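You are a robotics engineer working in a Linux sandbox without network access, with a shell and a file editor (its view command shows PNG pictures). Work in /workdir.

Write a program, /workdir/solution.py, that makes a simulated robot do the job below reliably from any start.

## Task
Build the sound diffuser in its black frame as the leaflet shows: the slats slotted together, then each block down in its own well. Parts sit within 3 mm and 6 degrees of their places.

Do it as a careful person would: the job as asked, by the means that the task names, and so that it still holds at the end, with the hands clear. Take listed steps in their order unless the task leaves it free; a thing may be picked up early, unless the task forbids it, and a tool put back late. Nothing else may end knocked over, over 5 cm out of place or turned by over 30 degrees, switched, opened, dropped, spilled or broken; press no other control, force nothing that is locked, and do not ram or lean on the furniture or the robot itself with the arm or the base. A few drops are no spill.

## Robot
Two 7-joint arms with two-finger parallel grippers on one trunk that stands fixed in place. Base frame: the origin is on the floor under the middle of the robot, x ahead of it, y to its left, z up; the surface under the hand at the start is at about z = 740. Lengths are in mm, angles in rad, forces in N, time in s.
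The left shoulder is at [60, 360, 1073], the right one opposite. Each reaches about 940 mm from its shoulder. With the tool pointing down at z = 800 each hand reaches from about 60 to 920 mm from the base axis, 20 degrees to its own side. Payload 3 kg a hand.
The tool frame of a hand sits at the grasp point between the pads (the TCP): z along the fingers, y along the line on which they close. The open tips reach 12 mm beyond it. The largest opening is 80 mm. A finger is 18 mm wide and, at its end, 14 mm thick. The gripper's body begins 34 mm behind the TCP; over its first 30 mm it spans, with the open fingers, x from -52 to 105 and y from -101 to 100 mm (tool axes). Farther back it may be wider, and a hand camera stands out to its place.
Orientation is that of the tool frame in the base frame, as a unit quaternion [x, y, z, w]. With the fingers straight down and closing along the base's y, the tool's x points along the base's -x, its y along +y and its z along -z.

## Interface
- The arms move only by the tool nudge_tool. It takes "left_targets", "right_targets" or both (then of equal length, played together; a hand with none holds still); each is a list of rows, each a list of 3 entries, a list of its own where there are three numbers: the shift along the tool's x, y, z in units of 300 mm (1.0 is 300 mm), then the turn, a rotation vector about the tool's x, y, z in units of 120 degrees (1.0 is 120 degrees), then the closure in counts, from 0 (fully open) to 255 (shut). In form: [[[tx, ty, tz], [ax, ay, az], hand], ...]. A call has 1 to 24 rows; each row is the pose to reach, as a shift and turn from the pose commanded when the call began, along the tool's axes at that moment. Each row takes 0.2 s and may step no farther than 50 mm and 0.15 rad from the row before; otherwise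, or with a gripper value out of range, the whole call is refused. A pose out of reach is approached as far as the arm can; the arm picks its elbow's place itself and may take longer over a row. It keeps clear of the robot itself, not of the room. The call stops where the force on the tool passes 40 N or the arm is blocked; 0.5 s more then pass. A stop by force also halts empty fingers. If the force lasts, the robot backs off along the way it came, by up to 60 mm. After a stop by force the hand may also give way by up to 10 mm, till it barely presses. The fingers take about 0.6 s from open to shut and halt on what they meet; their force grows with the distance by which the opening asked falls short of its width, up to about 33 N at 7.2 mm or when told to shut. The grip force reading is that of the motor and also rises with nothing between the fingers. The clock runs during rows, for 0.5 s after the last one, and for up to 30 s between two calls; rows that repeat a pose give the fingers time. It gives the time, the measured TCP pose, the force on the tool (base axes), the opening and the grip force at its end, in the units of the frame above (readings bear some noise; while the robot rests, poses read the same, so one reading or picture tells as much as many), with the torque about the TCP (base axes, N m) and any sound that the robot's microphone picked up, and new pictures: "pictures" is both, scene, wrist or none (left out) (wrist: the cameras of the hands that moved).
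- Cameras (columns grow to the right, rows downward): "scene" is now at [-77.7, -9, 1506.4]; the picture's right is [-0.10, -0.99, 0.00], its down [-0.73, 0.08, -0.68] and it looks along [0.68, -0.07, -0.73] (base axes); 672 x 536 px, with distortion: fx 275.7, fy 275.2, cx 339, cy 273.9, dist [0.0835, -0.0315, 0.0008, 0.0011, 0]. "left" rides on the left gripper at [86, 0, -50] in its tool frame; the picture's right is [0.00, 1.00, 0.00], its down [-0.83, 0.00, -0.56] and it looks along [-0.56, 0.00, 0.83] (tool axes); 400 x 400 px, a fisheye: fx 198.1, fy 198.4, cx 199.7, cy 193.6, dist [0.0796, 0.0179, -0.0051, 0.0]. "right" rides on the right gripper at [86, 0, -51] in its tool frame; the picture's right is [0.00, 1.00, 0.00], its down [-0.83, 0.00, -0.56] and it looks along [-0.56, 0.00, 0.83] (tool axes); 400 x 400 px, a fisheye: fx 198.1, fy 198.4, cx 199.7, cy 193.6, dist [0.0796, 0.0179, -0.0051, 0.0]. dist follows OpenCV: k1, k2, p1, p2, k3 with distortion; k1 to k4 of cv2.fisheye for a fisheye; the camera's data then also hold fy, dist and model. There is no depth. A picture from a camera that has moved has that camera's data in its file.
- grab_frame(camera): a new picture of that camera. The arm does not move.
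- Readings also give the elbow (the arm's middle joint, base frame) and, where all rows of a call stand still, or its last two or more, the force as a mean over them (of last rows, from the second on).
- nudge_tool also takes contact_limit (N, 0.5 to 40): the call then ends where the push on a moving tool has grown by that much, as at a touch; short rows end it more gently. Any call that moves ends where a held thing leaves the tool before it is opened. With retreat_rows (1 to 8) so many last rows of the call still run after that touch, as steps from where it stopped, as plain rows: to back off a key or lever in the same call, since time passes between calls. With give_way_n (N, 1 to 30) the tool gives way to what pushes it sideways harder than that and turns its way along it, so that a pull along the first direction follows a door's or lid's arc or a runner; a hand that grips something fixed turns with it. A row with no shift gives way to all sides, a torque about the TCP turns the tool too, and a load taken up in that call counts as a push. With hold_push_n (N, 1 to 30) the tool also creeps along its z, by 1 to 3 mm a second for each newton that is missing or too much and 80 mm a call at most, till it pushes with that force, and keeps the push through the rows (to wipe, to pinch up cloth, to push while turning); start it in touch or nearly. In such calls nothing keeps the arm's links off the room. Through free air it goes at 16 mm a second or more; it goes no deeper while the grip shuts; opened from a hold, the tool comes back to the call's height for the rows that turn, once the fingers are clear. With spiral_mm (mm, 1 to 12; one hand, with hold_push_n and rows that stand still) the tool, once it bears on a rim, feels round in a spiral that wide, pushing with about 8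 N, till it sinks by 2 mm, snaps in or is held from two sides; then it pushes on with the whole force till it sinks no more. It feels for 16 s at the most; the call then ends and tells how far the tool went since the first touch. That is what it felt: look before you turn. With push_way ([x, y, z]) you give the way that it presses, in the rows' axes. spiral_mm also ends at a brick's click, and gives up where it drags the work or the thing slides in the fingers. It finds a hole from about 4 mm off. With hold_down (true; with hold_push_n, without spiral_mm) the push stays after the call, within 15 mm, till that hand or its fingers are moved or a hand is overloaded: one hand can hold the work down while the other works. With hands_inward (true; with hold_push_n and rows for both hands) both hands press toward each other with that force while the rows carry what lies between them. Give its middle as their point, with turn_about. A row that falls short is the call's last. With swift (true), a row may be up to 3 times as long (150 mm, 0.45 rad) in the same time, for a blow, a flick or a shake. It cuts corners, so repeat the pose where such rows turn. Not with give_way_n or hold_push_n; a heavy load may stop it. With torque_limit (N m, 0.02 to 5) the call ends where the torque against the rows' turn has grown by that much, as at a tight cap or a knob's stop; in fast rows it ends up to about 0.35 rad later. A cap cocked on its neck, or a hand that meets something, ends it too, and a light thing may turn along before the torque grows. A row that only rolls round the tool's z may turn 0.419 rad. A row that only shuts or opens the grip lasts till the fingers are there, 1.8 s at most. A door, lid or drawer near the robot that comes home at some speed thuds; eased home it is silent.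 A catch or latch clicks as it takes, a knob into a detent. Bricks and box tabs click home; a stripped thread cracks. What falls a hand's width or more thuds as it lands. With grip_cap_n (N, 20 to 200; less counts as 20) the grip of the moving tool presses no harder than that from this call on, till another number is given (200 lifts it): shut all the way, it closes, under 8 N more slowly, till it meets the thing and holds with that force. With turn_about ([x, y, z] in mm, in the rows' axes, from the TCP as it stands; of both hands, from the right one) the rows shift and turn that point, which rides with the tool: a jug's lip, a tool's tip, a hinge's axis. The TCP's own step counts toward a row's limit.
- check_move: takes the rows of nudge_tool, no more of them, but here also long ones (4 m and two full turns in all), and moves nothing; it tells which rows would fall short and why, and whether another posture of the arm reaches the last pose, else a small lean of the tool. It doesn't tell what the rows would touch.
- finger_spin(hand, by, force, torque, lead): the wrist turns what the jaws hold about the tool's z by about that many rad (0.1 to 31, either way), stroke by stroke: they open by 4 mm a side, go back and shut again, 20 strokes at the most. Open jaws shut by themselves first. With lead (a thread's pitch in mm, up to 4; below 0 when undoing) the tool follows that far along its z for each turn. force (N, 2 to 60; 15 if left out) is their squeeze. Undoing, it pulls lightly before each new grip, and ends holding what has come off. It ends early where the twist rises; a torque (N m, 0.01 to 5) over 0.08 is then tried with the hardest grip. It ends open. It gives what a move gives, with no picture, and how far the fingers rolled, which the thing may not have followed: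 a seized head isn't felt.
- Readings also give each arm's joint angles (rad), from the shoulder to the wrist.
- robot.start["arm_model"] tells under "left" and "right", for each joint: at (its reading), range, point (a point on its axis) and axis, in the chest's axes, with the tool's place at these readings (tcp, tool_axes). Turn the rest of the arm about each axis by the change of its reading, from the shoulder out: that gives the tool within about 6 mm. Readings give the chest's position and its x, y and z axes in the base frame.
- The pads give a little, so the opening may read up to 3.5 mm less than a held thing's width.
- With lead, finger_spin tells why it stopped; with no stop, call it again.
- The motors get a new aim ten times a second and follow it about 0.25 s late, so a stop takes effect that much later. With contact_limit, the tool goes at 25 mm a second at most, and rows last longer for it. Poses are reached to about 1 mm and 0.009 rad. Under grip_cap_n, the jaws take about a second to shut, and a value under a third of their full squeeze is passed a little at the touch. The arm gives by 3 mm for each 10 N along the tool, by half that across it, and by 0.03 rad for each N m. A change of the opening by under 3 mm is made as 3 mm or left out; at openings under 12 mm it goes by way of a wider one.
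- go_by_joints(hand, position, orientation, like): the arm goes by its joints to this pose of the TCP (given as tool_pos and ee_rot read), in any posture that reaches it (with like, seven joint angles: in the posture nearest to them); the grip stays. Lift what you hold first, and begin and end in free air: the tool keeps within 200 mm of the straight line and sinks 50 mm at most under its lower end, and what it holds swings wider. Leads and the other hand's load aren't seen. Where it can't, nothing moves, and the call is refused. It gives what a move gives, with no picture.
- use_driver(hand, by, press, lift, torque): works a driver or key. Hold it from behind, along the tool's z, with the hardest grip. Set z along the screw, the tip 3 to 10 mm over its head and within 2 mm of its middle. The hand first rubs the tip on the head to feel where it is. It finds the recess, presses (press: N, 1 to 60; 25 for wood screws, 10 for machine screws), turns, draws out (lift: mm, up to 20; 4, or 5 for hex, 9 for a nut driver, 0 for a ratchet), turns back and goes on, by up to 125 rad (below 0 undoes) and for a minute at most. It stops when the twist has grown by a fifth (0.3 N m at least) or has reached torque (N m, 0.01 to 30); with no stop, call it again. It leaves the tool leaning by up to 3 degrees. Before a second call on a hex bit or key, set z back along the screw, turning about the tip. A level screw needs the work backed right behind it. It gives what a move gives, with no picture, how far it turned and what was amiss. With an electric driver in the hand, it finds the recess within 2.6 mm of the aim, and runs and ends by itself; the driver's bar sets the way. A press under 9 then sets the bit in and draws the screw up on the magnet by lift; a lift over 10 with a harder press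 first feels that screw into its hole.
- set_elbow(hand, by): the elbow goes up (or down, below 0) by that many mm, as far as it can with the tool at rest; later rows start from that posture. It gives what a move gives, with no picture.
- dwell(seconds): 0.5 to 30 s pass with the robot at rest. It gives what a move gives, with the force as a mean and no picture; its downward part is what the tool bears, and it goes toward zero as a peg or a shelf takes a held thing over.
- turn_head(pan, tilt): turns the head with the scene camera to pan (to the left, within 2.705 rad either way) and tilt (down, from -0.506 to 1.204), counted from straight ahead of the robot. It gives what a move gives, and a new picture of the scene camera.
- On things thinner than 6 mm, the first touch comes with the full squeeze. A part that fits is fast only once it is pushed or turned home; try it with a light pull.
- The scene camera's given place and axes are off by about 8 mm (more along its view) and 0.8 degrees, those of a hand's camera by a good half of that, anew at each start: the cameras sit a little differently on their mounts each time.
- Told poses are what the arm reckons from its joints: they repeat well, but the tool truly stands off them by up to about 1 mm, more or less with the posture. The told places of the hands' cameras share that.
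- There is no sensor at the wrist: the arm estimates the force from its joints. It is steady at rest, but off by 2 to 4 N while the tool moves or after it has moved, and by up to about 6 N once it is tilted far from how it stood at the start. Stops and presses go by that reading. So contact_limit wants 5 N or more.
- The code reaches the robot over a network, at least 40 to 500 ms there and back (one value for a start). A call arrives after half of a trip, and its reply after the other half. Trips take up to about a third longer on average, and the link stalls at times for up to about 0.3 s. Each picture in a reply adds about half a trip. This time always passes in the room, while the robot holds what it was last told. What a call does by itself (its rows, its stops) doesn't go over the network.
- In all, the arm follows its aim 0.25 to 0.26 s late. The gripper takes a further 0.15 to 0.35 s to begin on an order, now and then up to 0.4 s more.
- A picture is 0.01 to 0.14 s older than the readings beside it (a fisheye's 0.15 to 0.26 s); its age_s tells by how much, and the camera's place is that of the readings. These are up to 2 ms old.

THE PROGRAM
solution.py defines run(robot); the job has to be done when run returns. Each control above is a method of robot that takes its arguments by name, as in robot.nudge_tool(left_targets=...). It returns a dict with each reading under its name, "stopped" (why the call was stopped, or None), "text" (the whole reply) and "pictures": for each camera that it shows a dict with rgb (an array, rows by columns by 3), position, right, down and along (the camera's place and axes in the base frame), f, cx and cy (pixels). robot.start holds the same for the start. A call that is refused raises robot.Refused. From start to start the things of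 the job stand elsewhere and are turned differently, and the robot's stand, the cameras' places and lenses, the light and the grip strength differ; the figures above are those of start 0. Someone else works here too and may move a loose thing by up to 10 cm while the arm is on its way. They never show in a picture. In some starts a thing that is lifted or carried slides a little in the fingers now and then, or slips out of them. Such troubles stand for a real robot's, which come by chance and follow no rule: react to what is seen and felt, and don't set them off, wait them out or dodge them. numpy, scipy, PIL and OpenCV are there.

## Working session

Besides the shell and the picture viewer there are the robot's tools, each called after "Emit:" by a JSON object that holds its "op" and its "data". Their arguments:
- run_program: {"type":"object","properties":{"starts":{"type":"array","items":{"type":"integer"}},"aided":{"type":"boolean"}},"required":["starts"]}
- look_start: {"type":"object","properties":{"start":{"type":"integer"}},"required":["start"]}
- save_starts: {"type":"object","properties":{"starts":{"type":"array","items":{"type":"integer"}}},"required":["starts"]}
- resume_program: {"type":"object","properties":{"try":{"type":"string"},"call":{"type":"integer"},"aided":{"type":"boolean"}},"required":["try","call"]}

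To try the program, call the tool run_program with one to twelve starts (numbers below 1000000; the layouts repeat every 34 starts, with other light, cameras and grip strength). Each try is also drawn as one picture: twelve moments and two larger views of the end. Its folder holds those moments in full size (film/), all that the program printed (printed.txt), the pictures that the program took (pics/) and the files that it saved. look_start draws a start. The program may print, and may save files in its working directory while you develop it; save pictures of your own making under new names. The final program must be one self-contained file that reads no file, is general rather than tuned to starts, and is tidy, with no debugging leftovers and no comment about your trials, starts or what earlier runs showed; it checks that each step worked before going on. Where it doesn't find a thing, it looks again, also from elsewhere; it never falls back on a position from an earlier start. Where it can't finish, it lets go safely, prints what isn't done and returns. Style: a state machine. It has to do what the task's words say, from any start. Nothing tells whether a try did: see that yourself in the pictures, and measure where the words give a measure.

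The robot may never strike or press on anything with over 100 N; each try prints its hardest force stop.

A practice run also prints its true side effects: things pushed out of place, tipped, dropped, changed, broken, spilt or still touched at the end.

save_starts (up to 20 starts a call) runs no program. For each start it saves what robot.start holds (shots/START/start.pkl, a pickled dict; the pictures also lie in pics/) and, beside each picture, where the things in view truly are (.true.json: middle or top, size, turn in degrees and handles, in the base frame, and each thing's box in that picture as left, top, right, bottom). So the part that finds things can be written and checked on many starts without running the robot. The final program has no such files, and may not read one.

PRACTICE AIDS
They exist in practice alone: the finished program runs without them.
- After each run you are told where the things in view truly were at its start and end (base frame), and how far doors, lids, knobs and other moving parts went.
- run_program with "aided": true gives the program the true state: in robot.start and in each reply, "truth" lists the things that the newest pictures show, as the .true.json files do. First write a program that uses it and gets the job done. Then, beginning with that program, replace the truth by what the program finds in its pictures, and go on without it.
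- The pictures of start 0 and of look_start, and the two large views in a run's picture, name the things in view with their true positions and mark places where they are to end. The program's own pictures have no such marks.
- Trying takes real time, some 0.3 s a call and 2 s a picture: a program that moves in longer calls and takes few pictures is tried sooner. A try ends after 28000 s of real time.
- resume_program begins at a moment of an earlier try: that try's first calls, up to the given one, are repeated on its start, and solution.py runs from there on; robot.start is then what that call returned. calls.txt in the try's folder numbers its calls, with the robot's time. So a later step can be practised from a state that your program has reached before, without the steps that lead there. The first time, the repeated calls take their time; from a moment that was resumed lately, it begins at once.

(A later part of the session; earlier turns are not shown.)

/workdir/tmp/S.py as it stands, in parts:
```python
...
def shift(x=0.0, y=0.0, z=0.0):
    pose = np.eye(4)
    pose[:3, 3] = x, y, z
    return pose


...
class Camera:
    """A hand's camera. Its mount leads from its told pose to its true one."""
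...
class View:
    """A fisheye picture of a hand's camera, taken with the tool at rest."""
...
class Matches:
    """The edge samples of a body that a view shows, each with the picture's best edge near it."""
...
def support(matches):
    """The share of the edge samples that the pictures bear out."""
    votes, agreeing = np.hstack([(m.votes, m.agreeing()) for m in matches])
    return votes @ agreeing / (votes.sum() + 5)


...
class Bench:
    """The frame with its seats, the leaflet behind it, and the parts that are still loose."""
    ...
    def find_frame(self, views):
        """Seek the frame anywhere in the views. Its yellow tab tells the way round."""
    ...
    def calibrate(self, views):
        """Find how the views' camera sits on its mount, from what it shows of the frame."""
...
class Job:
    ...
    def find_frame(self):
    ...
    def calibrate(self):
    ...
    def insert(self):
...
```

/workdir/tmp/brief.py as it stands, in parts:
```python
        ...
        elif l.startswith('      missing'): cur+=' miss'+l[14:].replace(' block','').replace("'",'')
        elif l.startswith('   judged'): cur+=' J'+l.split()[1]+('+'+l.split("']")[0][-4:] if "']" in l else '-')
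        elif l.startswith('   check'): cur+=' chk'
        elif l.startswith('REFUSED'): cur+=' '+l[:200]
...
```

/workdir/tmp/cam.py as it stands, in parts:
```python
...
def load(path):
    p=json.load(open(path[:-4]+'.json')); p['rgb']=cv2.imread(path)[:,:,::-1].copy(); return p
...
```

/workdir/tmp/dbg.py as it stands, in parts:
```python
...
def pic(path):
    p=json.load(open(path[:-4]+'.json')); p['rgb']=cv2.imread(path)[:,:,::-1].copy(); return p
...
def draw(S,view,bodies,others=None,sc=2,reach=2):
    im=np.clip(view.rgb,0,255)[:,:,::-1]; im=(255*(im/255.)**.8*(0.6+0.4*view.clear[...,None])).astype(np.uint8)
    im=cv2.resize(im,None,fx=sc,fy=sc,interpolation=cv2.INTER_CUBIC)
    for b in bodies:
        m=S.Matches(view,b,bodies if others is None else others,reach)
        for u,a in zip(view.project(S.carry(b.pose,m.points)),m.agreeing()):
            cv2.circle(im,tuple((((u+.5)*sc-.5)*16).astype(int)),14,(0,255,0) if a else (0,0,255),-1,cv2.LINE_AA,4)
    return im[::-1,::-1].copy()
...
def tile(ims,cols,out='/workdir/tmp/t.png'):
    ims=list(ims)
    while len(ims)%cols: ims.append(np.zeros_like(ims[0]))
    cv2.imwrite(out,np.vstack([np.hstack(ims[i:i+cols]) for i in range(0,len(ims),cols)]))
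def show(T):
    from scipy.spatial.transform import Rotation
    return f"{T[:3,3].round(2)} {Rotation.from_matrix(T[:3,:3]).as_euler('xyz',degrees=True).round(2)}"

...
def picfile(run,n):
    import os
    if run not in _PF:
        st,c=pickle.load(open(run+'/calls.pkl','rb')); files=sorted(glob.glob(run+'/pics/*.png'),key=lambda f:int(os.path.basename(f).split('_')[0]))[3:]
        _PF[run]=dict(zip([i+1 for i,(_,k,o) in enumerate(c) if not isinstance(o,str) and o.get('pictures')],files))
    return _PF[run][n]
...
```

Emit:
{"op": "run_program", "data": {"starts": [34,36,41,54]}}

```text
start 34: the program ran to its end; ended at 838 s after 299 calls; force stops 0; side effects: none; picture: runs/013_start34/film.png
truly, at the start (base frame, mm): long slat middle [684.0, 255.0, 758.0], turned -90.0 degrees; long slat middle [720.0, 255.0, 758.0], turned -90.0 degrees; short slat middle [540.0, 255.0, 758.0], turned -90.0 degrees; short slat middle [576.0, 255.0, 758.0], turned -90.0 degrees; short slat middle [612.0, 255.0, 758.0], turned -90.0 degrees; short slat middle [648.0, 255.0, 758.0], turned -90.0 degrees; white wooden block middle [565.0, -387.0, 766.0], turned -91.0 degrees; white wooden block middle [400.0, -272.0, 762.0], turned -42.0 degrees; white wooden block middle [495.0, -251.0, 762.0], turned 53.0 degrees; white wooden block middle [635.0, -389.0, 766.0], turned -91.0 degrees; orange wooden block middle [636.0, -319.0, 776.0], turned -91.0 degrees; orange wooden block middle [637.0, -249.0, 776.0], turned -91.0 degrees; orange wooden block middle [705.0, -390.0, 776.0], turned -91.0 degrees; orange wooden block middle [706.0, -320.0, 776.0], turned -91.0 degrees; green wooden block middle [707.0, -250.0, 786.0], turned -91.0 degrees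; green wooden block middle [775.0, -391.0, 786.0], turned -91.0 degrees
truly, at the end (base frame, mm): long slat middle [631.0, -35.0, 772.0], turned -89.0 degrees; long slat middle [585.0, -36.0, 772.0], turned -89.0 degrees; short slat middle [607.0, 32.0, 772.0], turned -179.0 degrees; short slat middle [608.0, -13.0, 772.0], turned -179.0 degrees; short slat middle [608.0, -58.0, 772.0], turned -179.0 degrees; short slat middle [609.0, -103.0, 772.0], turned -179.0 degrees; white wooden block middle [565.0, -387.0, 766.0], turned -91.0 degrees; white wooden block middle [400.0, -272.0, 762.0], turned -42.0 degrees; white wooden block middle [495.0, -251.0, 762.0], turned 53.0 degrees; white wooden block middle [635.0, -389.0, 766.0], turned -91.0 degrees; orange wooden block middle [636.0, -319.0, 776.0], turned -91.0 degrees; orange wooden block middle [637.0, -249.0, 776.0], turned -91.0 degrees; orange wooden block middle [705.0, -390.0, 776.0], turned -91.0 degrees; orange wooden block middle [706.0, -320.0, 776.0], turned -91.0 degrees; green wooden block middle [707.0, -250.0, 786.0], turned -91.0 degrees; green wooden block middle [775.0, -391.0, 786.0], turned -91.0 degrees
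Trouble: the part has slipped from the fingers.
Trouble: the part has slipped from the fingers.
Trouble: the part has slipped from the fingers.
Trouble: the short slat does not go in.
Not done: white block, row 1, column 2; white block, row 2, column 5; white block, row 3, column 1; white block, row 3, column 3; orange block, row 1, column 4; orange block, row 2, column 1; orange block, row 3, column 2; orange block, row 3, column 5; green block, row 1, column 1; green block, row 1, column 5; green block, row 2, column 4; brown block, row 1, column 3; brown block, row 2, column 2; brown block, row 3, column 4.

start 36: the program ran to its end; ended at 714 s after 258 calls; force stops 0; side effects: none; picture: runs/013_start36/film.png
truly, at the start (base frame, mm): long slat middle [734.0, 305.0, 758.0], turned -90.0 degrees; long slat middle [770.0, 305.0, 758.0], turned -90.0 degrees; short slat middle [590.0, 305.0, 758.0], turned -90.0 degrees; short slat middle [626.0, 305.0, 758.0], turned -90.0 degrees; short slat middle [662.0, 305.0, 758.0], turned -90.0 degrees; short slat middle [698.0, 305.0, 758.0], turned -90.0 degrees; white wooden block middle [612.0, -330.0, 766.0], turned -90.0 degrees; white wooden block middle [467.0, -242.0, 762.0], turned -180.0 degrees; white wooden block middle [462.0, -167.0, 762.0], turned -110.0 degrees; white wooden block middle [682.0, -330.0, 766.0], turned -90.0 degrees; orange wooden block middle [682.0, -260.0, 776.0], turned -90.0 degrees; orange wooden block middle [682.0, -190.0, 776.0], turned -90.0 degrees; orange wooden block middle [752.0, -330.0, 776.0], turned -90.0 degrees; orange wooden block middle [752.0, -260.0, 776.0], turned -90.0 degrees; green wooden block middle [752.0, -190.0, 786.0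], turned -90.0 degrees; green wooden block middle [822.0, -330.0, 786.0], turned -90.0 degrees
truly, at the end (base frame, mm): long slat middle [638.0, 10.0, 772.0], turned -90.0 degrees; long slat middle [683.0, 10.0, 772.0], turned -90.0 degrees; short slat middle [660.0, 78.0, 772.0], turned 0.0 degrees; short slat middle [660.0, 32.0, 772.0], turned -180.0 degrees; short slat middle [660.0, -12.0, 772.0], turned -180.0 degrees; short slat middle [661.0, -58.0, 772.0], turned 0.0 degrees; white wooden block middle [612.0, -330.0, 766.0], turned -90.0 degrees; white wooden block middle [467.0, -242.0, 762.0], turned -180.0 degrees; white wooden block middle [462.0, -167.0, 762.0], turned -110.0 degrees; white wooden block middle [682.0, -330.0, 766.0], turned -90.0 degrees; orange wooden block middle [682.0, -260.0, 776.0], turned -90.0 degrees; orange wooden block middle [682.0, -190.0, 776.0], turned -90.0 degrees; orange wooden block middle [752.0, -330.0, 776.0], turned -90.0 degrees; orange wooden block middle [752.0, -260.0, 776.0], turned -90.0 degrees; green wooden block middle [752.0, -190.0, 786.0], turned -90.0 degrees; green wooden block middle [822.0, -330.0, 786.0], turned -90.0 degrees
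Trouble: the part has slipped from the fingers.
Trouble: the part has slipped from the fingers.
Trouble: the part has slipped from the fingers.
Trouble: the long slat does not go in.
Not done: white block, row 1, column 2; white block, row 2, column 5; white block, row 3, column 1; white block, row 3, column 3; orange block, row 1, column 4; orange block, row 2, column 1; orange block, row 3, column 2; orange block, row 3, column 5; green block, row 1, column 1; green block, row 1, column 5; green block, row 2, column 4; brown block, row 1, column 3; brown block, row 2, column 2; brown block, row 3, column 4.

start 41: the program ran to its end; ended at 289 s after 83 calls; force stops 1, the hardest at 40 N; side effects: none; picture: runs/013_start41/film.png
truly, at the start (base frame, mm): long slat middle [734.0, 155.0, 758.0], turned -90.0 degrees; long slat middle [770.0, 155.0, 758.0], turned -90.0 degrees; short slat middle [590.0, 155.0, 758.0], turned -90.0 degrees; short slat middle [626.0, 155.0, 758.0], turned -90.0 degrees; short slat middle [662.0, 155.0, 758.0], turned -90.0 degrees; short slat middle [698.0, 155.0, 758.0], turned -90.0 degrees; white wooden block middle [605.0, -475.0, 766.0], turned -90.0 degrees; white wooden block middle [441.0, -340.0, 762.0], turned 98.0 degrees; white wooden block middle [539.0, -305.0, 762.0], turned 151.0 degrees; white wooden block middle [675.0, -475.0, 766.0], turned -90.0 degrees; orange wooden block middle [675.0, -405.0, 776.0], turned -90.0 degrees; orange wooden block middle [675.0, -335.0, 776.0], turned -90.0 degrees; orange wooden block middle [745.0, -475.0, 776.0], turned -90.0 degrees; orange wooden block middle [745.0, -405.0, 776.0], turned -90.0 degrees; green wooden block middle [745.0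, -335.0, 786.0], turned -90.0 degrees; green wooden block middle [815.0, -475.0, 786.0], turned -90.0 degrees
truly, at the end (base frame, mm): long slat middle [683.0, -140.0, 772.0], turned -90.0 degrees; long slat middle [617.0, -133.0, 769.0], turned -88.0 degrees; short slat middle [590.0, 155.0, 758.0], turned -90.0 degrees; short slat middle [626.0, 155.0, 758.0], turned -90.0 degrees; short slat middle [662.0, 155.0, 758.0], turned -90.0 degrees; short slat middle [698.0, 155.0, 758.0], turned -90.0 degrees; white wooden block middle [605.0, -475.0, 766.0], turned -90.0 degrees; white wooden block middle [441.0, -340.0, 762.0], turned 98.0 degrees; white wooden block middle [539.0, -305.0, 762.0], turned 151.0 degrees; white wooden block middle [675.0, -475.0, 766.0], turned -90.0 degrees; orange wooden block middle [675.0, -405.0, 776.0], turned -90.0 degrees; orange wooden block middle [675.0, -335.0, 776.0], turned -90.0 degrees; orange wooden block middle [745.0, -475.0, 776.0], turned -90.0 degrees; orange wooden block middle [745.0, -405.0, 776.0], turned -90.0 degrees; green wooden block middle [745.0, -335.0, 786.0], turned -90.0 degrees; green wooden block middle [815.0, -475.0, 786.0], turned -90.0 degrees
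Trouble: the part has slipped from the fingers.
Trouble: no way is seen to place a long slat.
Trouble: no way is seen to place a long slat.
Not done: long slat, row 2; short slat, column 1; short slat, column 2; short slat, column 3; short slat, column 4; white block, row 1, column 2; white block, row 2, column 5; white block, row 3, column 1; white block, row 3, column 3; orange block, row 1, column 4; orange block, row 2, column 1; orange block, row 3, column 2; orange block, row 3, column 5; green block, row 1, column 1; green block, row 1, column 5; green block, row 2, column 4; brown block, row 1, column 3; brown block, row 2, column 2; brown block, row 3, column 4.

start 54: the program ran to its end; ended at 637 s after 170 calls; force stops 0; side effects: none; picture: runs/013_start54/film.png
truly, at the start (base frame, mm): long slat middle [784.0, 205.0, 758.0], turned -90.0 degrees; long slat middle [820.0, 205.0, 758.0], turned -90.0 degrees; short slat middle [640.0, 205.0, 758.0], turned -90.0 degrees; short slat middle [676.0, 205.0, 758.0], turned -90.0 degrees; short slat middle [712.0, 205.0, 758.0], turned -90.0 degrees; short slat middle [748.0, 205.0, 758.0], turned -90.0 degrees; white wooden block middle [655.0, -425.0, 766.0], turned -90.0 degrees; white wooden block middle [576.0, -328.0, 762.0], turned -111.0 degrees; white wooden block middle [655.0, -285.0, 766.0], turned -90.0 degrees; white wooden block middle [725.0, -425.0, 766.0], turned -90.0 degrees; orange wooden block middle [725.0, -355.0, 776.0], turned -90.0 degrees; orange wooden block middle [725.0, -285.0, 776.0], turned -90.0 degrees; orange wooden block middle [795.0, -425.0, 776.0], turned -90.0 degrees; orange wooden block middle [795.0, -355.0, 776.0], turned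 -90.0 degrees; green wooden block middle [795.0, -285.0, 786.0], turned -90.0 degrees; green wooden block middle [865.0, -425.0, 786.0], turned -90.0 degrees
truly, at the end (base frame, mm): long slat middle [768.0, 203.0, 752.0], turned -90.0 degrees; long slat middle [820.0, 205.0, 758.0], turned -90.0 degrees; short slat middle [640.0, 205.0, 758.0], turned -90.0 degrees; short slat middle [676.0, 205.0, 758.0], turned -90.0 degrees; short slat middle [712.0, 205.0, 758.0], turned -90.0 degrees; short slat middle [748.0, 205.0, 758.0], turned -90.0 degrees; white wooden block middle [655.0, -425.0, 766.0], turned -90.0 degrees; white wooden block middle [576.0, -328.0, 762.0], turned -111.0 degrees; white wooden block middle [655.0, -285.0, 766.0], turned -90.0 degrees; white wooden block middle [725.0, -425.0, 766.0], turned -90.0 degrees; orange wooden block middle [725.0, -355.0, 776.0], turned -90.0 degrees; orange wooden block middle [725.0, -285.0, 776.0], turned -90.0 degrees; orange wooden block middle [795.0, -425.0, 776.0], turned -90.0 degrees; orange wooden block middle [795.0, -355.0, 776.0], turned -90.0 degrees; green wooden block middle [795.0, -285.0, 786.0], turned -90.0 degrees; green wooden block middle [865.0, -425.0, 786.0], turned -90.0 degrees
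Trouble: the left camera does not show the frame as expected.
Trouble: the part has slipped from the fingers.
Trouble: the part has slipped from the fingers.
Trouble: the part has slipped from the fingers.
Trouble: the fingers have missed the long slat.
Not done: long slat, row 1; long slat, row 2; short slat, column 1; short slat, column 2; short slat, column 3; short slat, column 4; white block, row 1, column 2; white block, row 2, column 5; white block, row 3, column 1; white block, row 3, column 3; orange block, row 1, column 4; orange block, row 2, column 1; orange block, row 3, column 2; orange block, row 3, column 5; green block, row 1, column 1; green block, row 1, column 5; green block, row 2, column 4; brown block, row 1, column 3; brown block, row 2, column 2; brown block, row 3, column 4.
```

```bash
cd /workdir && python3 - <<'E'
import sys; sys.path.insert(0,'tmp'); from ed import sub
sub('tmp/brief.py',"        elif l.startswith('   check')","        elif l.startswith('   DROP'): cur+=' DROP'+l[24:]\n        elif l.startswith('   width') and float(l.split()[1])>8 and 'slat' in cur: cur+=' w'+l.split()[1]\n        elif l.startswith('   check')",
"cur+=' J'+l.split()[1]+('+'+l.split(\"']\")[0][-4:] if \"']\" in l else '-')","cur+=' J'+l.split()[1]+('+'+re.sub(r' +',' ',l.split(\"['\")[1].split(\"']\")[0]) if \"']\" in l else '-')")
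E
python3 tmp/brief.py runs/013_*; head -20 runs/013_start54/log.txt
```

```text
runs/013_start34
 f.91 f.34 SURVEY f.74 miss{short slat: 1} J0.7+short slat [539.8 256. 757.1][ 0. -0. 89.8] 0.70
#22 L aside brn l-0 y180: e.85 g.70 e.83
#34 L long slat r 1 l-0 y180: e.92 DROP [646.2, 33.1, 892.8] 
   #39 !!! TROUBLE the part has slipped from the fingers SURVEY f.72 miss{long slat: 1, short slat: 1} J0.84+long slat [676. 108.7 773.2][92.6 9.4 78.9] 0.88 J0.71+short slat [539.8 255.4 757.3][ 0. 0. 89.8] 0.71
#56 L long slat r 1 l-0 y180: e.9 DROP [719.6, 256.4, 829.1] 
   #61 !!! TROUBLE the part has slipped from the fingers SURVEY f.69 miss{long slat: 1} J0.79+long slat [719.7 256. 757.2][-0.1 0. 89.8] 0.79
#76 L long slat r 1 l-0 y180: e.94 DROP [675.1, 107.9, 891.9] 
   #81 !!! TROUBLE the part has slipped from the fingers SURVEY f.71 miss{long slat: 1} J0.81+long slat [737.5 183.8 755. ][-90. -0.1 115.9] 0.81
#96 R handover long slat l0 y0 o100: e.87 w26.9 g.56(3,-3,-2deg) g.77 f.86 g.78 f.78 end[ 0.7 -0.6 10.7] g.71(4,-0,4deg) f.8 end[-0.3 -0.2 -0.8] f.82 e.93
#130 L handover long slat l0 y0 o55: e.69 w26.5 g.76 g.79 f.91 g.80 f.86 end[-0. -0.8 -0.6] f.91 e.83
#157 L short slat c 1 l-0 y180: e.8 g.82 f.79 g.67(0,-3,-1deg) f.75 end[ 0.1 0.4 25.8] g.73 f.77 end[ 0.6 0.8 25.8] g.68 f.78 end[ 1. 1. 26.1] g.73 f.78 end[-1.4 -0.4 25.3] g.73 f.74 end[-0.6 0.7 26.1] g.73 f.77 end[ 1. -0.7 26. ] g.70 f.76 end[-0. 1.3 34.3] g.71 f.76 
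   #203 !!! TROUBLE the short slat does not go in end[ 0.6 -1. 4.7] g.78 SURVEY f.88 miss{short slat: 1} J0.69+short slat [575.8 255.7 757.2][-0. -0. 89.8] 0.70
#228 L short slat c 1 l-0 y0: e.73 g.77 f.88 g.82 f.8 end[-0.4 0.2 -0.5] f.87 e.79
#243 L short slat c 2 l-0 y180: e.8 g.74 f.86 g.72 f.82 end[-0.7 -0.1 27. ] g.68 f.8 end[ 0.4 -0.3 0.6] f.81 e.79
#263 L short slat c 3 l-0 y180: e.89 g.74 f.84 g.74 f.82 end[ 0.3 -0.7 0.1] f.85 e.79
#278 L short slat c 4 l-0 y180: e.8 g.74 f.8 g.68 f.73 end[ 0.1 -0.1 -1.2] f.82 e.9
#293 R white r 1 c 2 l-0 y0:
runs/013_start36
 f.89 f.37 f.32 SURVEY f.7 miss{}
#19 L aside brn l-5 y0: e.93 g.89 e.93
#31 L long slat r 1 l-0 y180: e.92 DROP [701.3, 121.1, 892.0] 
   #36 !!! TROUBLE the part has slipped from the fingers SURVEY f.75 miss{long slat: 1} J0.79+long slat [711.8 173.7 779.5][ 0.3 11.4 89.3] 0.79
#51 L long slat r 1 l-0 y180: e.7 DROP [770.1, 305.9, 828.8] 
   #56 !!! TROUBLE the part has slipped from the fingers SURVEY f.74 miss{long slat: 1} J0.87+long slat [771. 305.7 757.2][-0.1 -0. 89.9] 0.87
#71 L long slat r 1 l-0 y180: e.93 g.84 f.85 g.83 f.74 end[-0.1 0.4 10.6] g.80 f.75 end[ 0.2 -0.4 -0.1] f.84 e.78
#91 L long slat r 2 l20 y180: e.96 DROP [711.5, 176.3, 875.1] 
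   #96 !!! TROUBLE the part has slipped from the fingers SURVEY f.79 miss{long slat: 1} J0.59+long slat [712. 136.8 786.6][ 0.2 10.7 89. ] 0.59
#111 L long slat r 2 l10 y180: e.76 g.81 f.89 g.84 f.85 end[ 0.3 0.6 10.6] g.82(-0,-0,4deg) f.84 end[ 0.4 -0.3 10.6] g.78(-0,-0,5deg) f.82 end[ 1.6 0.4 10.2] g.72(1,-0,4deg) f.82 end[-0.9 -0.9 18.9] g.65(5,-1,4deg) f.84 end[-0.7 0.4 9. ] g.57(-6,3,5deg) f.82 end[ 1. -0.7 10.7] g.51(5,-3,3deg) f.81 end[1. 0.8 9.3] g.12 f.83 
   #156 !!! TROUBLE the long slat does not go in end[-0.3 -2.4 6.5] g.40(-0,-0,8deg) SURVEY f.9 miss{long slat: 1} J0.91+long slat [711.9 174.4 778.9][ 0.6 10.7 89.3] 0.91
#178 L long slat r 2 l15 y180: e.85 g.86 f.88 g.86 f.87 end[ 1.1 -0.7 1. ] f.92 e.92
#193 L short slat c 1 l-0 y0: e.77 g.74 f.89 g.85 f.82 end[ 0.5 0.3 -0.3] f.88 e.68
#208 L short slat c 2 l-0 y180: e.89 g.75 f.87 g.70 f.83 end[-0.1 -0.4 0.3] f.88 e.75
#223 L short slat c 3 l-0 y180: e.91 g.78 f.87 g.75 f.81 end[ 0.6 -0.4 0.7] f.87 e.68
#238 L short slat c 4 l-0 y0: e.77 g.69 f.86 g.78 f.83 end[ 0.6 0.1 -0.3] f.86 e.75
#253 L white r 1 c 2 l-0 y180:
runs/013_start41
 f.86 f.24 f.31 SURVEY f.77 miss{}
#23 L aside brn l-15 y0: e.93 g.85 e.87
#35 L long slat r 1 l-10 y180: e.94 g.78(1,4,1deg) f.83 g.79 f.81 end[ 0.7 -0.4 -0.3] f.89 e.78
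#50 L long slat r 2 l-0 y180: e.78 DROP [638.8, -138.1, 891.3] 
   #56 !!! TROUBLE the part has slipped from the fingers SURVEY f.86 miss{long slat: 1} J0.88+long slat [ 616.7 -132.4 769.3][-88.5 -3.7 92. ] 0.88 
   #73 !!! TROUBLE no way is seen to place a long slat SURVEY f.75 miss{} 
   #81 !!! TROUBLE no way is seen to place a long slat
runs/013_start54
 f.83 f.26 
   #3 !!! TROUBLE the left camera does not show the frame as expected f.68 f.26 SURVEY f.7 miss{long slat: 2, short slat: 4, white: 4, orange: 4, green: 3, brown: 3} J0.65+brown block [887.7 285.4 795. ][ 0. -0.4 1. ] 0.66 J0.85+brown block [888.3 205.1 794.5][ 0. -0. 0.6] 0.86 J0.66+brown block [889. 124.5 794.1][-0.5 -0.4 0.8] 0.67 J0.91+green block [ 795.2 -284.2 785.1][ 0. -0.1 0.3] 0.91 J0.83+green block [ 865. -424.2 784.9][ 0. -0. 0.3] 0.83 J0.94+green block [ 865.2 -354.3 784.1][-0. -0. 0.2] 0.94 J0.77+orange block [ 724.7 -354.5 774.7][-0. 0. 1.2] 0.77 J0.77+orange block [ 795.2 -424.9 774.4][-1.1 0.7 90. ] 0.88 J0.78+orange block [ 795.2 -354.3 774.7][-1. -0.3 89.6] 0.80 J0.78+orange block [ 724.5 -284.2 774.4][-0. 0. 0.8] 0.78 J0.94+white block [ 654.9 -424.8 764.1][-0. -0. -0.3] 0.94 J0.92+white block [ 724.8 -424.6 762.9][-0. 0. 0.1] 0.92 J0.92+white block [ 654.9 -284.2 764.6][-0.2 -0.6 0. ] 0.92 J0.86+white block [ 575.6 -328. 760.3][-0.4 0.3 68.8] 0.87 J0.68+long slat [783.7 204.1 756.5][ 0.1 0.5 90.8] 0.69 J0.71+long slat [820.2 204.9 755.5][-0. 0. 90.9] 0.71 J0.93+short slat [747.4 203.1 757.4][-0. -0. 90.9] 0.93 J0.17- J0.57+short slat [639.4 204.4 755.6][ 0. 0. 91.] 0.70 J0.79+short slat [674.9 203.4 757.7][ 0. 0. 91.] 0.86 J0.93+short slat [710.9 202.9 757.5][ 0. -0. 90.9] 0.93
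#72 L aside brn l25 y180: e.72 g.82 e.75
#84 L long slat r 1 l-10 y180: e.9 DROP [783.3, 205.1, 830.3] 
   #89 !!! TROUBLE the part has slipped from the fingers SURVEY f.57 miss{long slat: 1} J0.78+long slat [784. 203.3 755.6][-0. 0.1 91. ] 0.78
#106 L aside brn l-20 y0: e.93 g.91 e.93
#118 L long slat r 1 l-10 y180 o45: e.95 DROP [784.4, 249.0, 829.7] 
   #123 !!! TROUBLE the part has slipped from the fingers SURVEY f.63 miss{long slat: 1} J0.84+long slat [784.1 203.1 756.6][-0. 0.1 90.9] 0.85
#138 L long slat r 1 l-15 y180 o45: e.93 DROP [783.8, 248.8, 830.9] 
   #143 !!! TROUBLE the part has slipped from the fingers SURVEY f.63 miss{long slat: 1} J0.61+long slat [768. 201.2 751.2][-120.2 0.6 90.8] 0.61
#158 L long slat r 1 l-15 y180 o45: e.89 
   #160 !!! TROUBLE the fingers have missed the long slat w13.8
#0 t0 FIND_FRAME
   frame 0.83 [702.1 -94.  748.9][-0.   0.   0.3]
   frame 0.26 [ 705.  -190.5  740. ][ 0.   0.  -1.8]
#3 t8 CALIBRATE
   mount False [8.8 6.5 8.2][ 1.7 -1.3 -1.5] [709.2 -90.8 740. ][0.  0.  1.2]
!!! TROUBLE the left camera does not show the frame as expected
#7 t22 RECOVER
#7 t22 FIND_FRAME
   joints left [-41.1, 359.1, 1383.9]
   frame 0.68 [704.6 -93.3 743. ][-0.   0.   1.2]
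   frame 0.26 [ 708.4 -195.3  740. ][0.  0.  4.1]
#10 t31 CALIBRATE
   mount True [ 2.9 -0.  11.4][ 0.   0.2 -0.7] [710.2 -90.7 740. ][0. 0. 1.]
   mount True [ 4.5  0.1 -4.3][-0.1  0.2  0.2] [709.7 -89.8 740. ][0.  0.  0.1]
   leaflet [936.7 -92.6 740. ][ 0.  28.   0.1]
#19 t64 SURVEY
   frame 0.7 [710.1 -89.4 739.8][0. 0. 0.]
   parts 
      missing {'long slat': 2, 'short slat': 4, 'white block': 4, 'orange block': 4, 'green block': 3, 'brown block': 3}
   cpu 80
```

```bash
cd /workdir && cat tmp/dbg.py tmp/t9.py tmp/replay.py; ls runs/013_start54/pics | head -20; grep -h mount runs/*/log.txt | cut -c1-120
```

```text
import sys,json,glob,pickle,time
import numpy as np, cv2
np.set_printoptions(suppress=True,precision=2,linewidth=200)
def pic(path):
    p=json.load(open(path[:-4]+'.json')); p['rgb']=cv2.imread(path)[:,:,::-1].copy(); return p
def mkview(S,path,cam,opening=80):
    p=pic(path); told=np.eye(4); told[:3,:3]=np.array([p['right'],p['down'],p['along']]).T; told[:3,3]=p['position']
    nom=np.eye(4); nom[:3,:3]=np.array([[0,1,0],[-.827,0,-.562],[-.562,0,.827]]).T; nom[:3,3]=[86,0,-50.5]
    return S.View(p,cam,told@np.linalg.inv(nom),opening)
def draw(S,view,bodies,others=None,sc=2,reach=2):
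    im=np.clip(view.rgb,0,255)[:,:,::-1]; im=(255*(im/255.)**.8*(0.6+0.4*view.clear[...,None])).astype(np.uint8)
    im=cv2.resize(im,None,fx=sc,fy=sc,interpolation=cv2.INTER_CUBIC)
    for b in bodies:
        m=S.Matches(view,b,bodies if others is None else others,reach)
        for u,a in zip(view.project(S.carry(b.pose,m.points)),m.agreeing()):
            cv2.circle(im,tuple((((u+.5)*sc-.5)*16).astype(int)),14,(0,255,0) if a else (0,0,255),-1,cv2.LINE_AA,4)
    return im[::-1,::-1].copy()
PAL={'wood':(60,140,190),'white':(255,255,255),'grey':(150,150,150),'black':(90,0,0),'orange':(0,100,255),'green':(0,200,0),'brown':(120,0,160),'yellow':(0,255,255)}
def classes(view):
    return sum(view.shares[k][...,None]*np.array(c) for k,c in PAL.items()).astype(np.uint8)[::-1,::-1].copy()
def tile(ims,cols,out='/workdir/tmp/t.png'):
    ims=list(ims)
    while len(ims)%cols: ims.append(np.zeros_like(ims[0]))
    cv2.imwrite(out,np.vstack([np.hstack(ims[i:i+cols]) for i in range(0,len(ims),cols)]))
def show(T):
    from scipy.spatial.transform import Rotation
    return f"{T[:3,3].round(2)} {Rotation.from_matrix(T[:3,:3]).as_euler('xyz',degrees=True).round(2)}"

_VC={}; _PF={}
def picfile(run,n):
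    import os
    if run not in _PF:
        st,c=pickle.load(open(run+'/calls.pkl','rb')); files=sorted(glob.glob(run+'/pics/*.png'),key=lambda f:int(os.path.basename(f).split('_')[0]))[3:]
        _PF[run]=dict(zip([i+1 for i,(_,k,o) in enumerate(c) if not isinstance(o,str) and o.get('pictures')],files))
    return _PF[run][n]
def restore(S,run,sn):
    """bench, views, part from a snapshot"""
    b=S.Bench()
    if sn['frame'] is not None: b.set_frame(sn['frame'].copy())
    if sn['leaflet'] is not None: b.leaflet=S.Body('leaflet',sn['leaflet'])
    for s,p in zip(b.seats,sn['seats']):
        if p is not None: s.part=S.Body(s.kind,p.copy())
    b.loose=[S.Body(k,p.copy()) for k,p in sn['loose']]
    views=[]
    for (n,h),tool,op,mount in sn['views']:
        if (run,n) not in _VC:
            if len(_VC)>40: _VC.clear()
            cam=S.Camera(); cam.mount=mount; _VC[run,n]=S.View(pic(picfile(run,n)),cam,tool,op); _VC[run,n].tag=(n,h)
        views.append(_VC[run,n])
    part=None
    if sn['part']: part=b.bodies[sn['part'][2]] if sn['part'][2] is not None else S.Body(sn['part'][0],sn['part'][1].copy())
    return b,views,part
def snaps(run,what=None,call=None):
    return [s for s in pickle.load(open(run+'/snaps.pkl','rb')) if (what is None or s['what']==what) and (call is None or s['call'] in call)]
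# draw poses in the best views of a snapshot: t9.py run what:call,kind,x,y,z,rx,ry,rz ...
import sys; sys.path.insert(0,'/workdir/tmp')
from dbg import *
import S
from scipy.spatial.transform import Rotation
ims=[]
for spec in sys.argv[1:]:
    run,what,call,*n=spec.split(','); run=glob.glob('runs/'+run+'*')[0]
    b,V,p=restore(S,run,[s for s in snaps(run,what) if s['call']>=int(call)][0])
    if n:
        kind=n[0]; n=list(map(float,n[1:])); T=S.shift(*n[:3]); T[:3,:3]=Rotation.from_euler('xyz',n[3:],degrees=True).as_matrix(); p=S.Body(kind,T); b.loose=[q for q in b.loose if S.distance(q.pose,T)>20]
    else: b.examine(V,p,b.NUDGED)
    print(spec,round(b.examine(V,p,[.01]*3+[1e-5]*3,(2,)),2),np.round(S.coverage(S.nearest(V,p),p,b.bodies),2))
    for v in S.nearest(V,p)[:2]:
        c=(1600-4*v.project(p.pose[:3,3])).astype(int); c=np.clip(c,175,1425)
        for im in (draw(S,v,[p],b.bodies,sc=4),cv2.resize(classes(v),None,fx=4,fy=4)): ims.append(im[c[1]-175:c[1]+175,c[0]-175:c[0]+175])
tile(ims,4)
# replays a run's own program on its recorded replies, with the present add-on
import sys,os,pickle,cv2,json
d=os.path.abspath(sys.argv[1]); st,calls=pickle.load(open(d+'/calls.pkl','rb'))
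src=open(d+'/solution.py').read().split('# ======================= development')[0]+open('/workdir/tmp/dev.py').read()
import glob; files=sorted(glob.glob(d+'/pics/*.png'),key=lambda f:int(os.path.basename(f).split('_')[0]))[3:]
class R:
    class Refused(Exception): pass
    start=st; i=0
    def __getattr__(s,n):
        def g(**k):
            nn,kk,o=calls[s.i]; s.i+=1; assert nn==n,(s.i,nn,n)
            if isinstance(o,str): raise s.Refused(o)
            o=dict(o)
            if o.get('pictures'): o['pictures']={h:dict(p,rgb=cv2.imread(files.pop(0))[:,:,::-1].copy()) for h,p in o['pictures'].items()}
            return o
        return g
os.makedirs('/workdir/tmp/rp',exist_ok=True); os.chdir('/workdir/tmp/rp')
import types; m=types.ModuleType('sol'); sys.modules['sol']=m; exec(src,m.__dict__); m.run(R())
os.system(f'cp snaps.pkl {d}/')
000_left.json
000_left.png
000_right.json
000_right.png
000_scene.json
000_scene.png
003_left.json
003_left.png
005_left.json
005_left.png
006_left.json
006_left.png
008_left.json
008_left.png
009_left.json
009_left.png
013_left.json
013_left.png
015_left.json
015_left.png
   mount True [ 1.8 -0.5  6.4][0.5 0.2 0.4] [611.6 -39.2 740. ][ 0.   0.  -0.2]
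   mount True [-1.5 -3.1 -2. ][-0.2  0.7 -0.1] [609.6 -40.4 740. ][ 0.   0.  -0.1]
   mount True [ 1.4  3.2 -0.5][-0.2 -0.1 -0.3] [659.1   9.  740. ][0.  0.  0.2]
   mount True [ 1.1 -4.  -5.1][-0.4  0.  -0.1] [660.   11.7 740. ][0.  0.  0.1]
   mount True [-1.2 -0.3  0.2][-0.2 -0.   0. ] [ 710.6 -139.8  740. ][ 0.   0.  -0.1]
   mount True [ 1.  -5.2  1.6][-0.   0.7 -0.1] [ 708.6 -140.1  740. ][0.  0.  0.1]
   mount True [ 3.  -1.1 -5.3][-0.2 -0.6 -0.4] [ 660.3 -141.2  740. ][0.  0.  0.2]
   mount True [ 1.7 -1.5 12. ][0.1 0.3 0.3] [ 659.9 -140.   740. ][0.  0.  0.1]
   mount True [ 5.4  1.  -9.8][-0.6 -0.  -0.1] [708.7 -89.5 740. ][ 0.   0.  -0.2]
   mount True [-3.2  0.1 -4.9][-0.4  0.   0.3] [710.2 -89.2 740. ][0.  0.  0.1]
   mount True [ 1.4  3.2 -0.5][-0.1 -0.1 -0.3] [659.1   9.  740. ][0.  0.  0.2]
   mount True [ 0.9 -4.  -5.1][-0.4  0.1 -0.2] [660.   11.7 740. ][0.  0.  0.2]
   mount True [ 0.2 -1.8  1.7][-0.3 -0.1  0.1] [660.7  60.5 740. ][ 0.   0.  -0.2]
   mount True [ 3.8 -0.1 -4.9][-0.3 -0.2  0.4] [659.5  60.  740. ][0. 0. 0.]
   mount True [-2.3  0.4  7.9][0.1 0.1 0.3] [610.8 -38.4 740. ][0.  0.  0.1]
   mount True [ 0.5 -0.8  6.8][0.2 0.1 0.2] [610.9 -40.1 740. ][ 0.  0. -0.]
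   mount True [-0.4 -0.8 -3.1][-0.1 -0.   0.1] [609.5  61.9 740. ][0.  0.  0.1]
   mount True [-0.6 -2.9 12.8][-0.5  0.5  0. ] [609.6  60.4 740. ][ 0.   0.  -0.1]
   mount True [ 3.1 -0.8 -5.5][-0.1 -0.6 -0.2] [ 660.2 -140.9  740. ][0. 0. 0.]
   mount True [ 1.5 -1.8 11.9][0.  0.1 0.6] [ 659.9 -140.6  740. ][ 0.   0.  -0.2]
   mount True [ 0.7  0.2 -4.8][-0.2  0.1 -0. ] [709.9 -90.3 740. ][0. 0. 0.]
   mount True [-1.7  0.4 11.1][-0.  -0.1  0.3] [709.7 -89.4 740. ][ 0.   0.  -0.2]
   mount True [ 0.2 -1.8  1.9][-0.2 -0.1 -0.2] [660.7  60.2 740. ][0. 0. 0.]
   mount True [ 3.8 -0.2 -4.7][-0.4 -0.1  0.3] [659.7  60.  740. ][0.  0.  0.2]
   mount True [-2.4  0.4  7.9][0.1 0.1 0.3] [610.8 -38.4 740. ][0.  0.  0.1]
   mount True [ 0.7 -0.8  7. ][ 0.1  0.2 -0. ] [610.8 -40.  740. ][0.  0.  0.2]
   mount True [ 1.2  1.3 -0.6][ 0.   0.3 -0.1] [708.1 -40.  740. ][0.  0.  0.1]
   mount True [-1.7  4.  -2. ][-0.2  0.  -0.7] [710.8 -39.5 740. ][0.  0.  0.1]
   mount True [ 4.3 -1.  -1.9][-0.2  0.4  0.2] [610.  -39.5 740. ][ 0.   0.  -0.2]
   mount True [-0.  -2.3 -4. ][ 0.   0.1 -0.5] [610.5 -40.6 740. ][0.  0.  0.2]
   mount True [-0.6  0.1  2.7][-0.7 -0.2  0. ] [660.7  10.6 740. ][ 0.  0. -0.]
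   mount True [ 0.2  2.1 -6.9][-0.2  0.5 -0.2] [659.1  10.4 740. ][0.  0.  0.3]
   mount True [ 0.5  5.  10.1][-0.1 -0.2  0. ] [ 660.5 -138.5  740. ][0. 0. 0.]
   mount True [-0.7  0.4 -3. ][-0.4  0.2  0. ] [ 659.2 -139.8  740. ][ 0.   0.  -0.2]
   mount False [8.8 6.5 8.2][ 1.7 -1.3 -1.5] [709.2 -90.8 740. ][0.  0.  1.2]
   mount True [ 2.9 -0.  11.4][ 0.   0.2 -0.7] [710.2 -90.7 740. ][0. 0. 1.]
   mount True [ 4.5  0.1 -4.3][-0.1  0.2  0.2] [709.7 -89.8 740. ][0.  0.  0.1]
```

```bash
cd /workdir && cat > tmp/cal.py <<'E'
import sys; sys.path.insert(0,'/workdir/tmp')
from dbg import *
import S, re, os
from scipy.spatial.transform import Rotation
def toolpose(o,h):
    T=S.shift(*o[h+'_tool_pos']); T[:3,:3]=Rotation.from_quat(o[h+'_ee_rot']).as_matrix(); return T
def calsets(run):
    """(hand, first view list, calibration views)"""
    st,C=pickle.load(open(run+'/calls.pkl','rb'))
    log=open(run+'/log.txt').read()
    m=list(re.finditer(r'#(\d+) t\d+ CALIBRATE',log))[-1]; a=int(m[1])
    P=[(i+1,list(o['pictures'])[0],o) for i,(_,k,o) in enumerate(C) if not isinstance(o,str) and o.get('pictures')]
    first=[p for p in P if p[0]<=a][-1]; cal=[p for p in P if p[0]>a][:8]
    cams={'left':S.Camera(),'right':S.Camera()}
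    mk=lambda p:S.View(pic(picfile(run,p[0])),cams[p[1]],toolpose(p[2],p[1]),p[2][p[1]+'_gripper_width'])
    return mk(first),[mk(p) for p in cal[:4]],[mk(p) for p in cal[4:]]
if __name__=='__main__':
    f,L,R=calsets(sys.argv[1]); b=S.Bench(); b.find_frame([f]); print(show(b.frame.pose))
    print(b.calibrate(L),show(L[0].camera.mount),show(b.frame.pose),S.support([S.Matches(v,b.frame,b.bodies,2) for v in L]))
    ims=[draw(S,v,[b.frame],b.bodies) for v in L]
    for i in range(3): print(b.calibrate(L),show(L[0].camera.mount),show(b.frame.pose),S.support([S.Matches(v,b.frame,b.bodies,2) for v in L]))
    tile([i[100:700,100:700] for i in ims],2)
E
rm -f tmp/t.png; python3 tmp/cal.py runs/013_start54
```

```text
[702.16 -93.72 740.  ] [0.   0.   0.22]
False [9.01 5.66 7.07] [ 1.68 -1.49 -1.29] [708.36 -91.45 740.  ] [0.   0.   0.87] 0.45665850046756856
True [ 2.89 -1.42 12.06] [-0.5   0.01 -0.05] [710.34 -90.72 740.  ] [0.   0.   0.31] 0.8815509764887004
True [ 0.98 -0.59  3.08] [-0.04 -0.38 -0.8 ] [710.27 -90.71 740.  ] [0.   0.   0.62] 0.5583466894740517
False [1.57 3.57 8.63] [ 0.69  0.09 -1.08] [710.53 -90.82 740.  ] [0.   0.   0.63] 0.505718622945127
```

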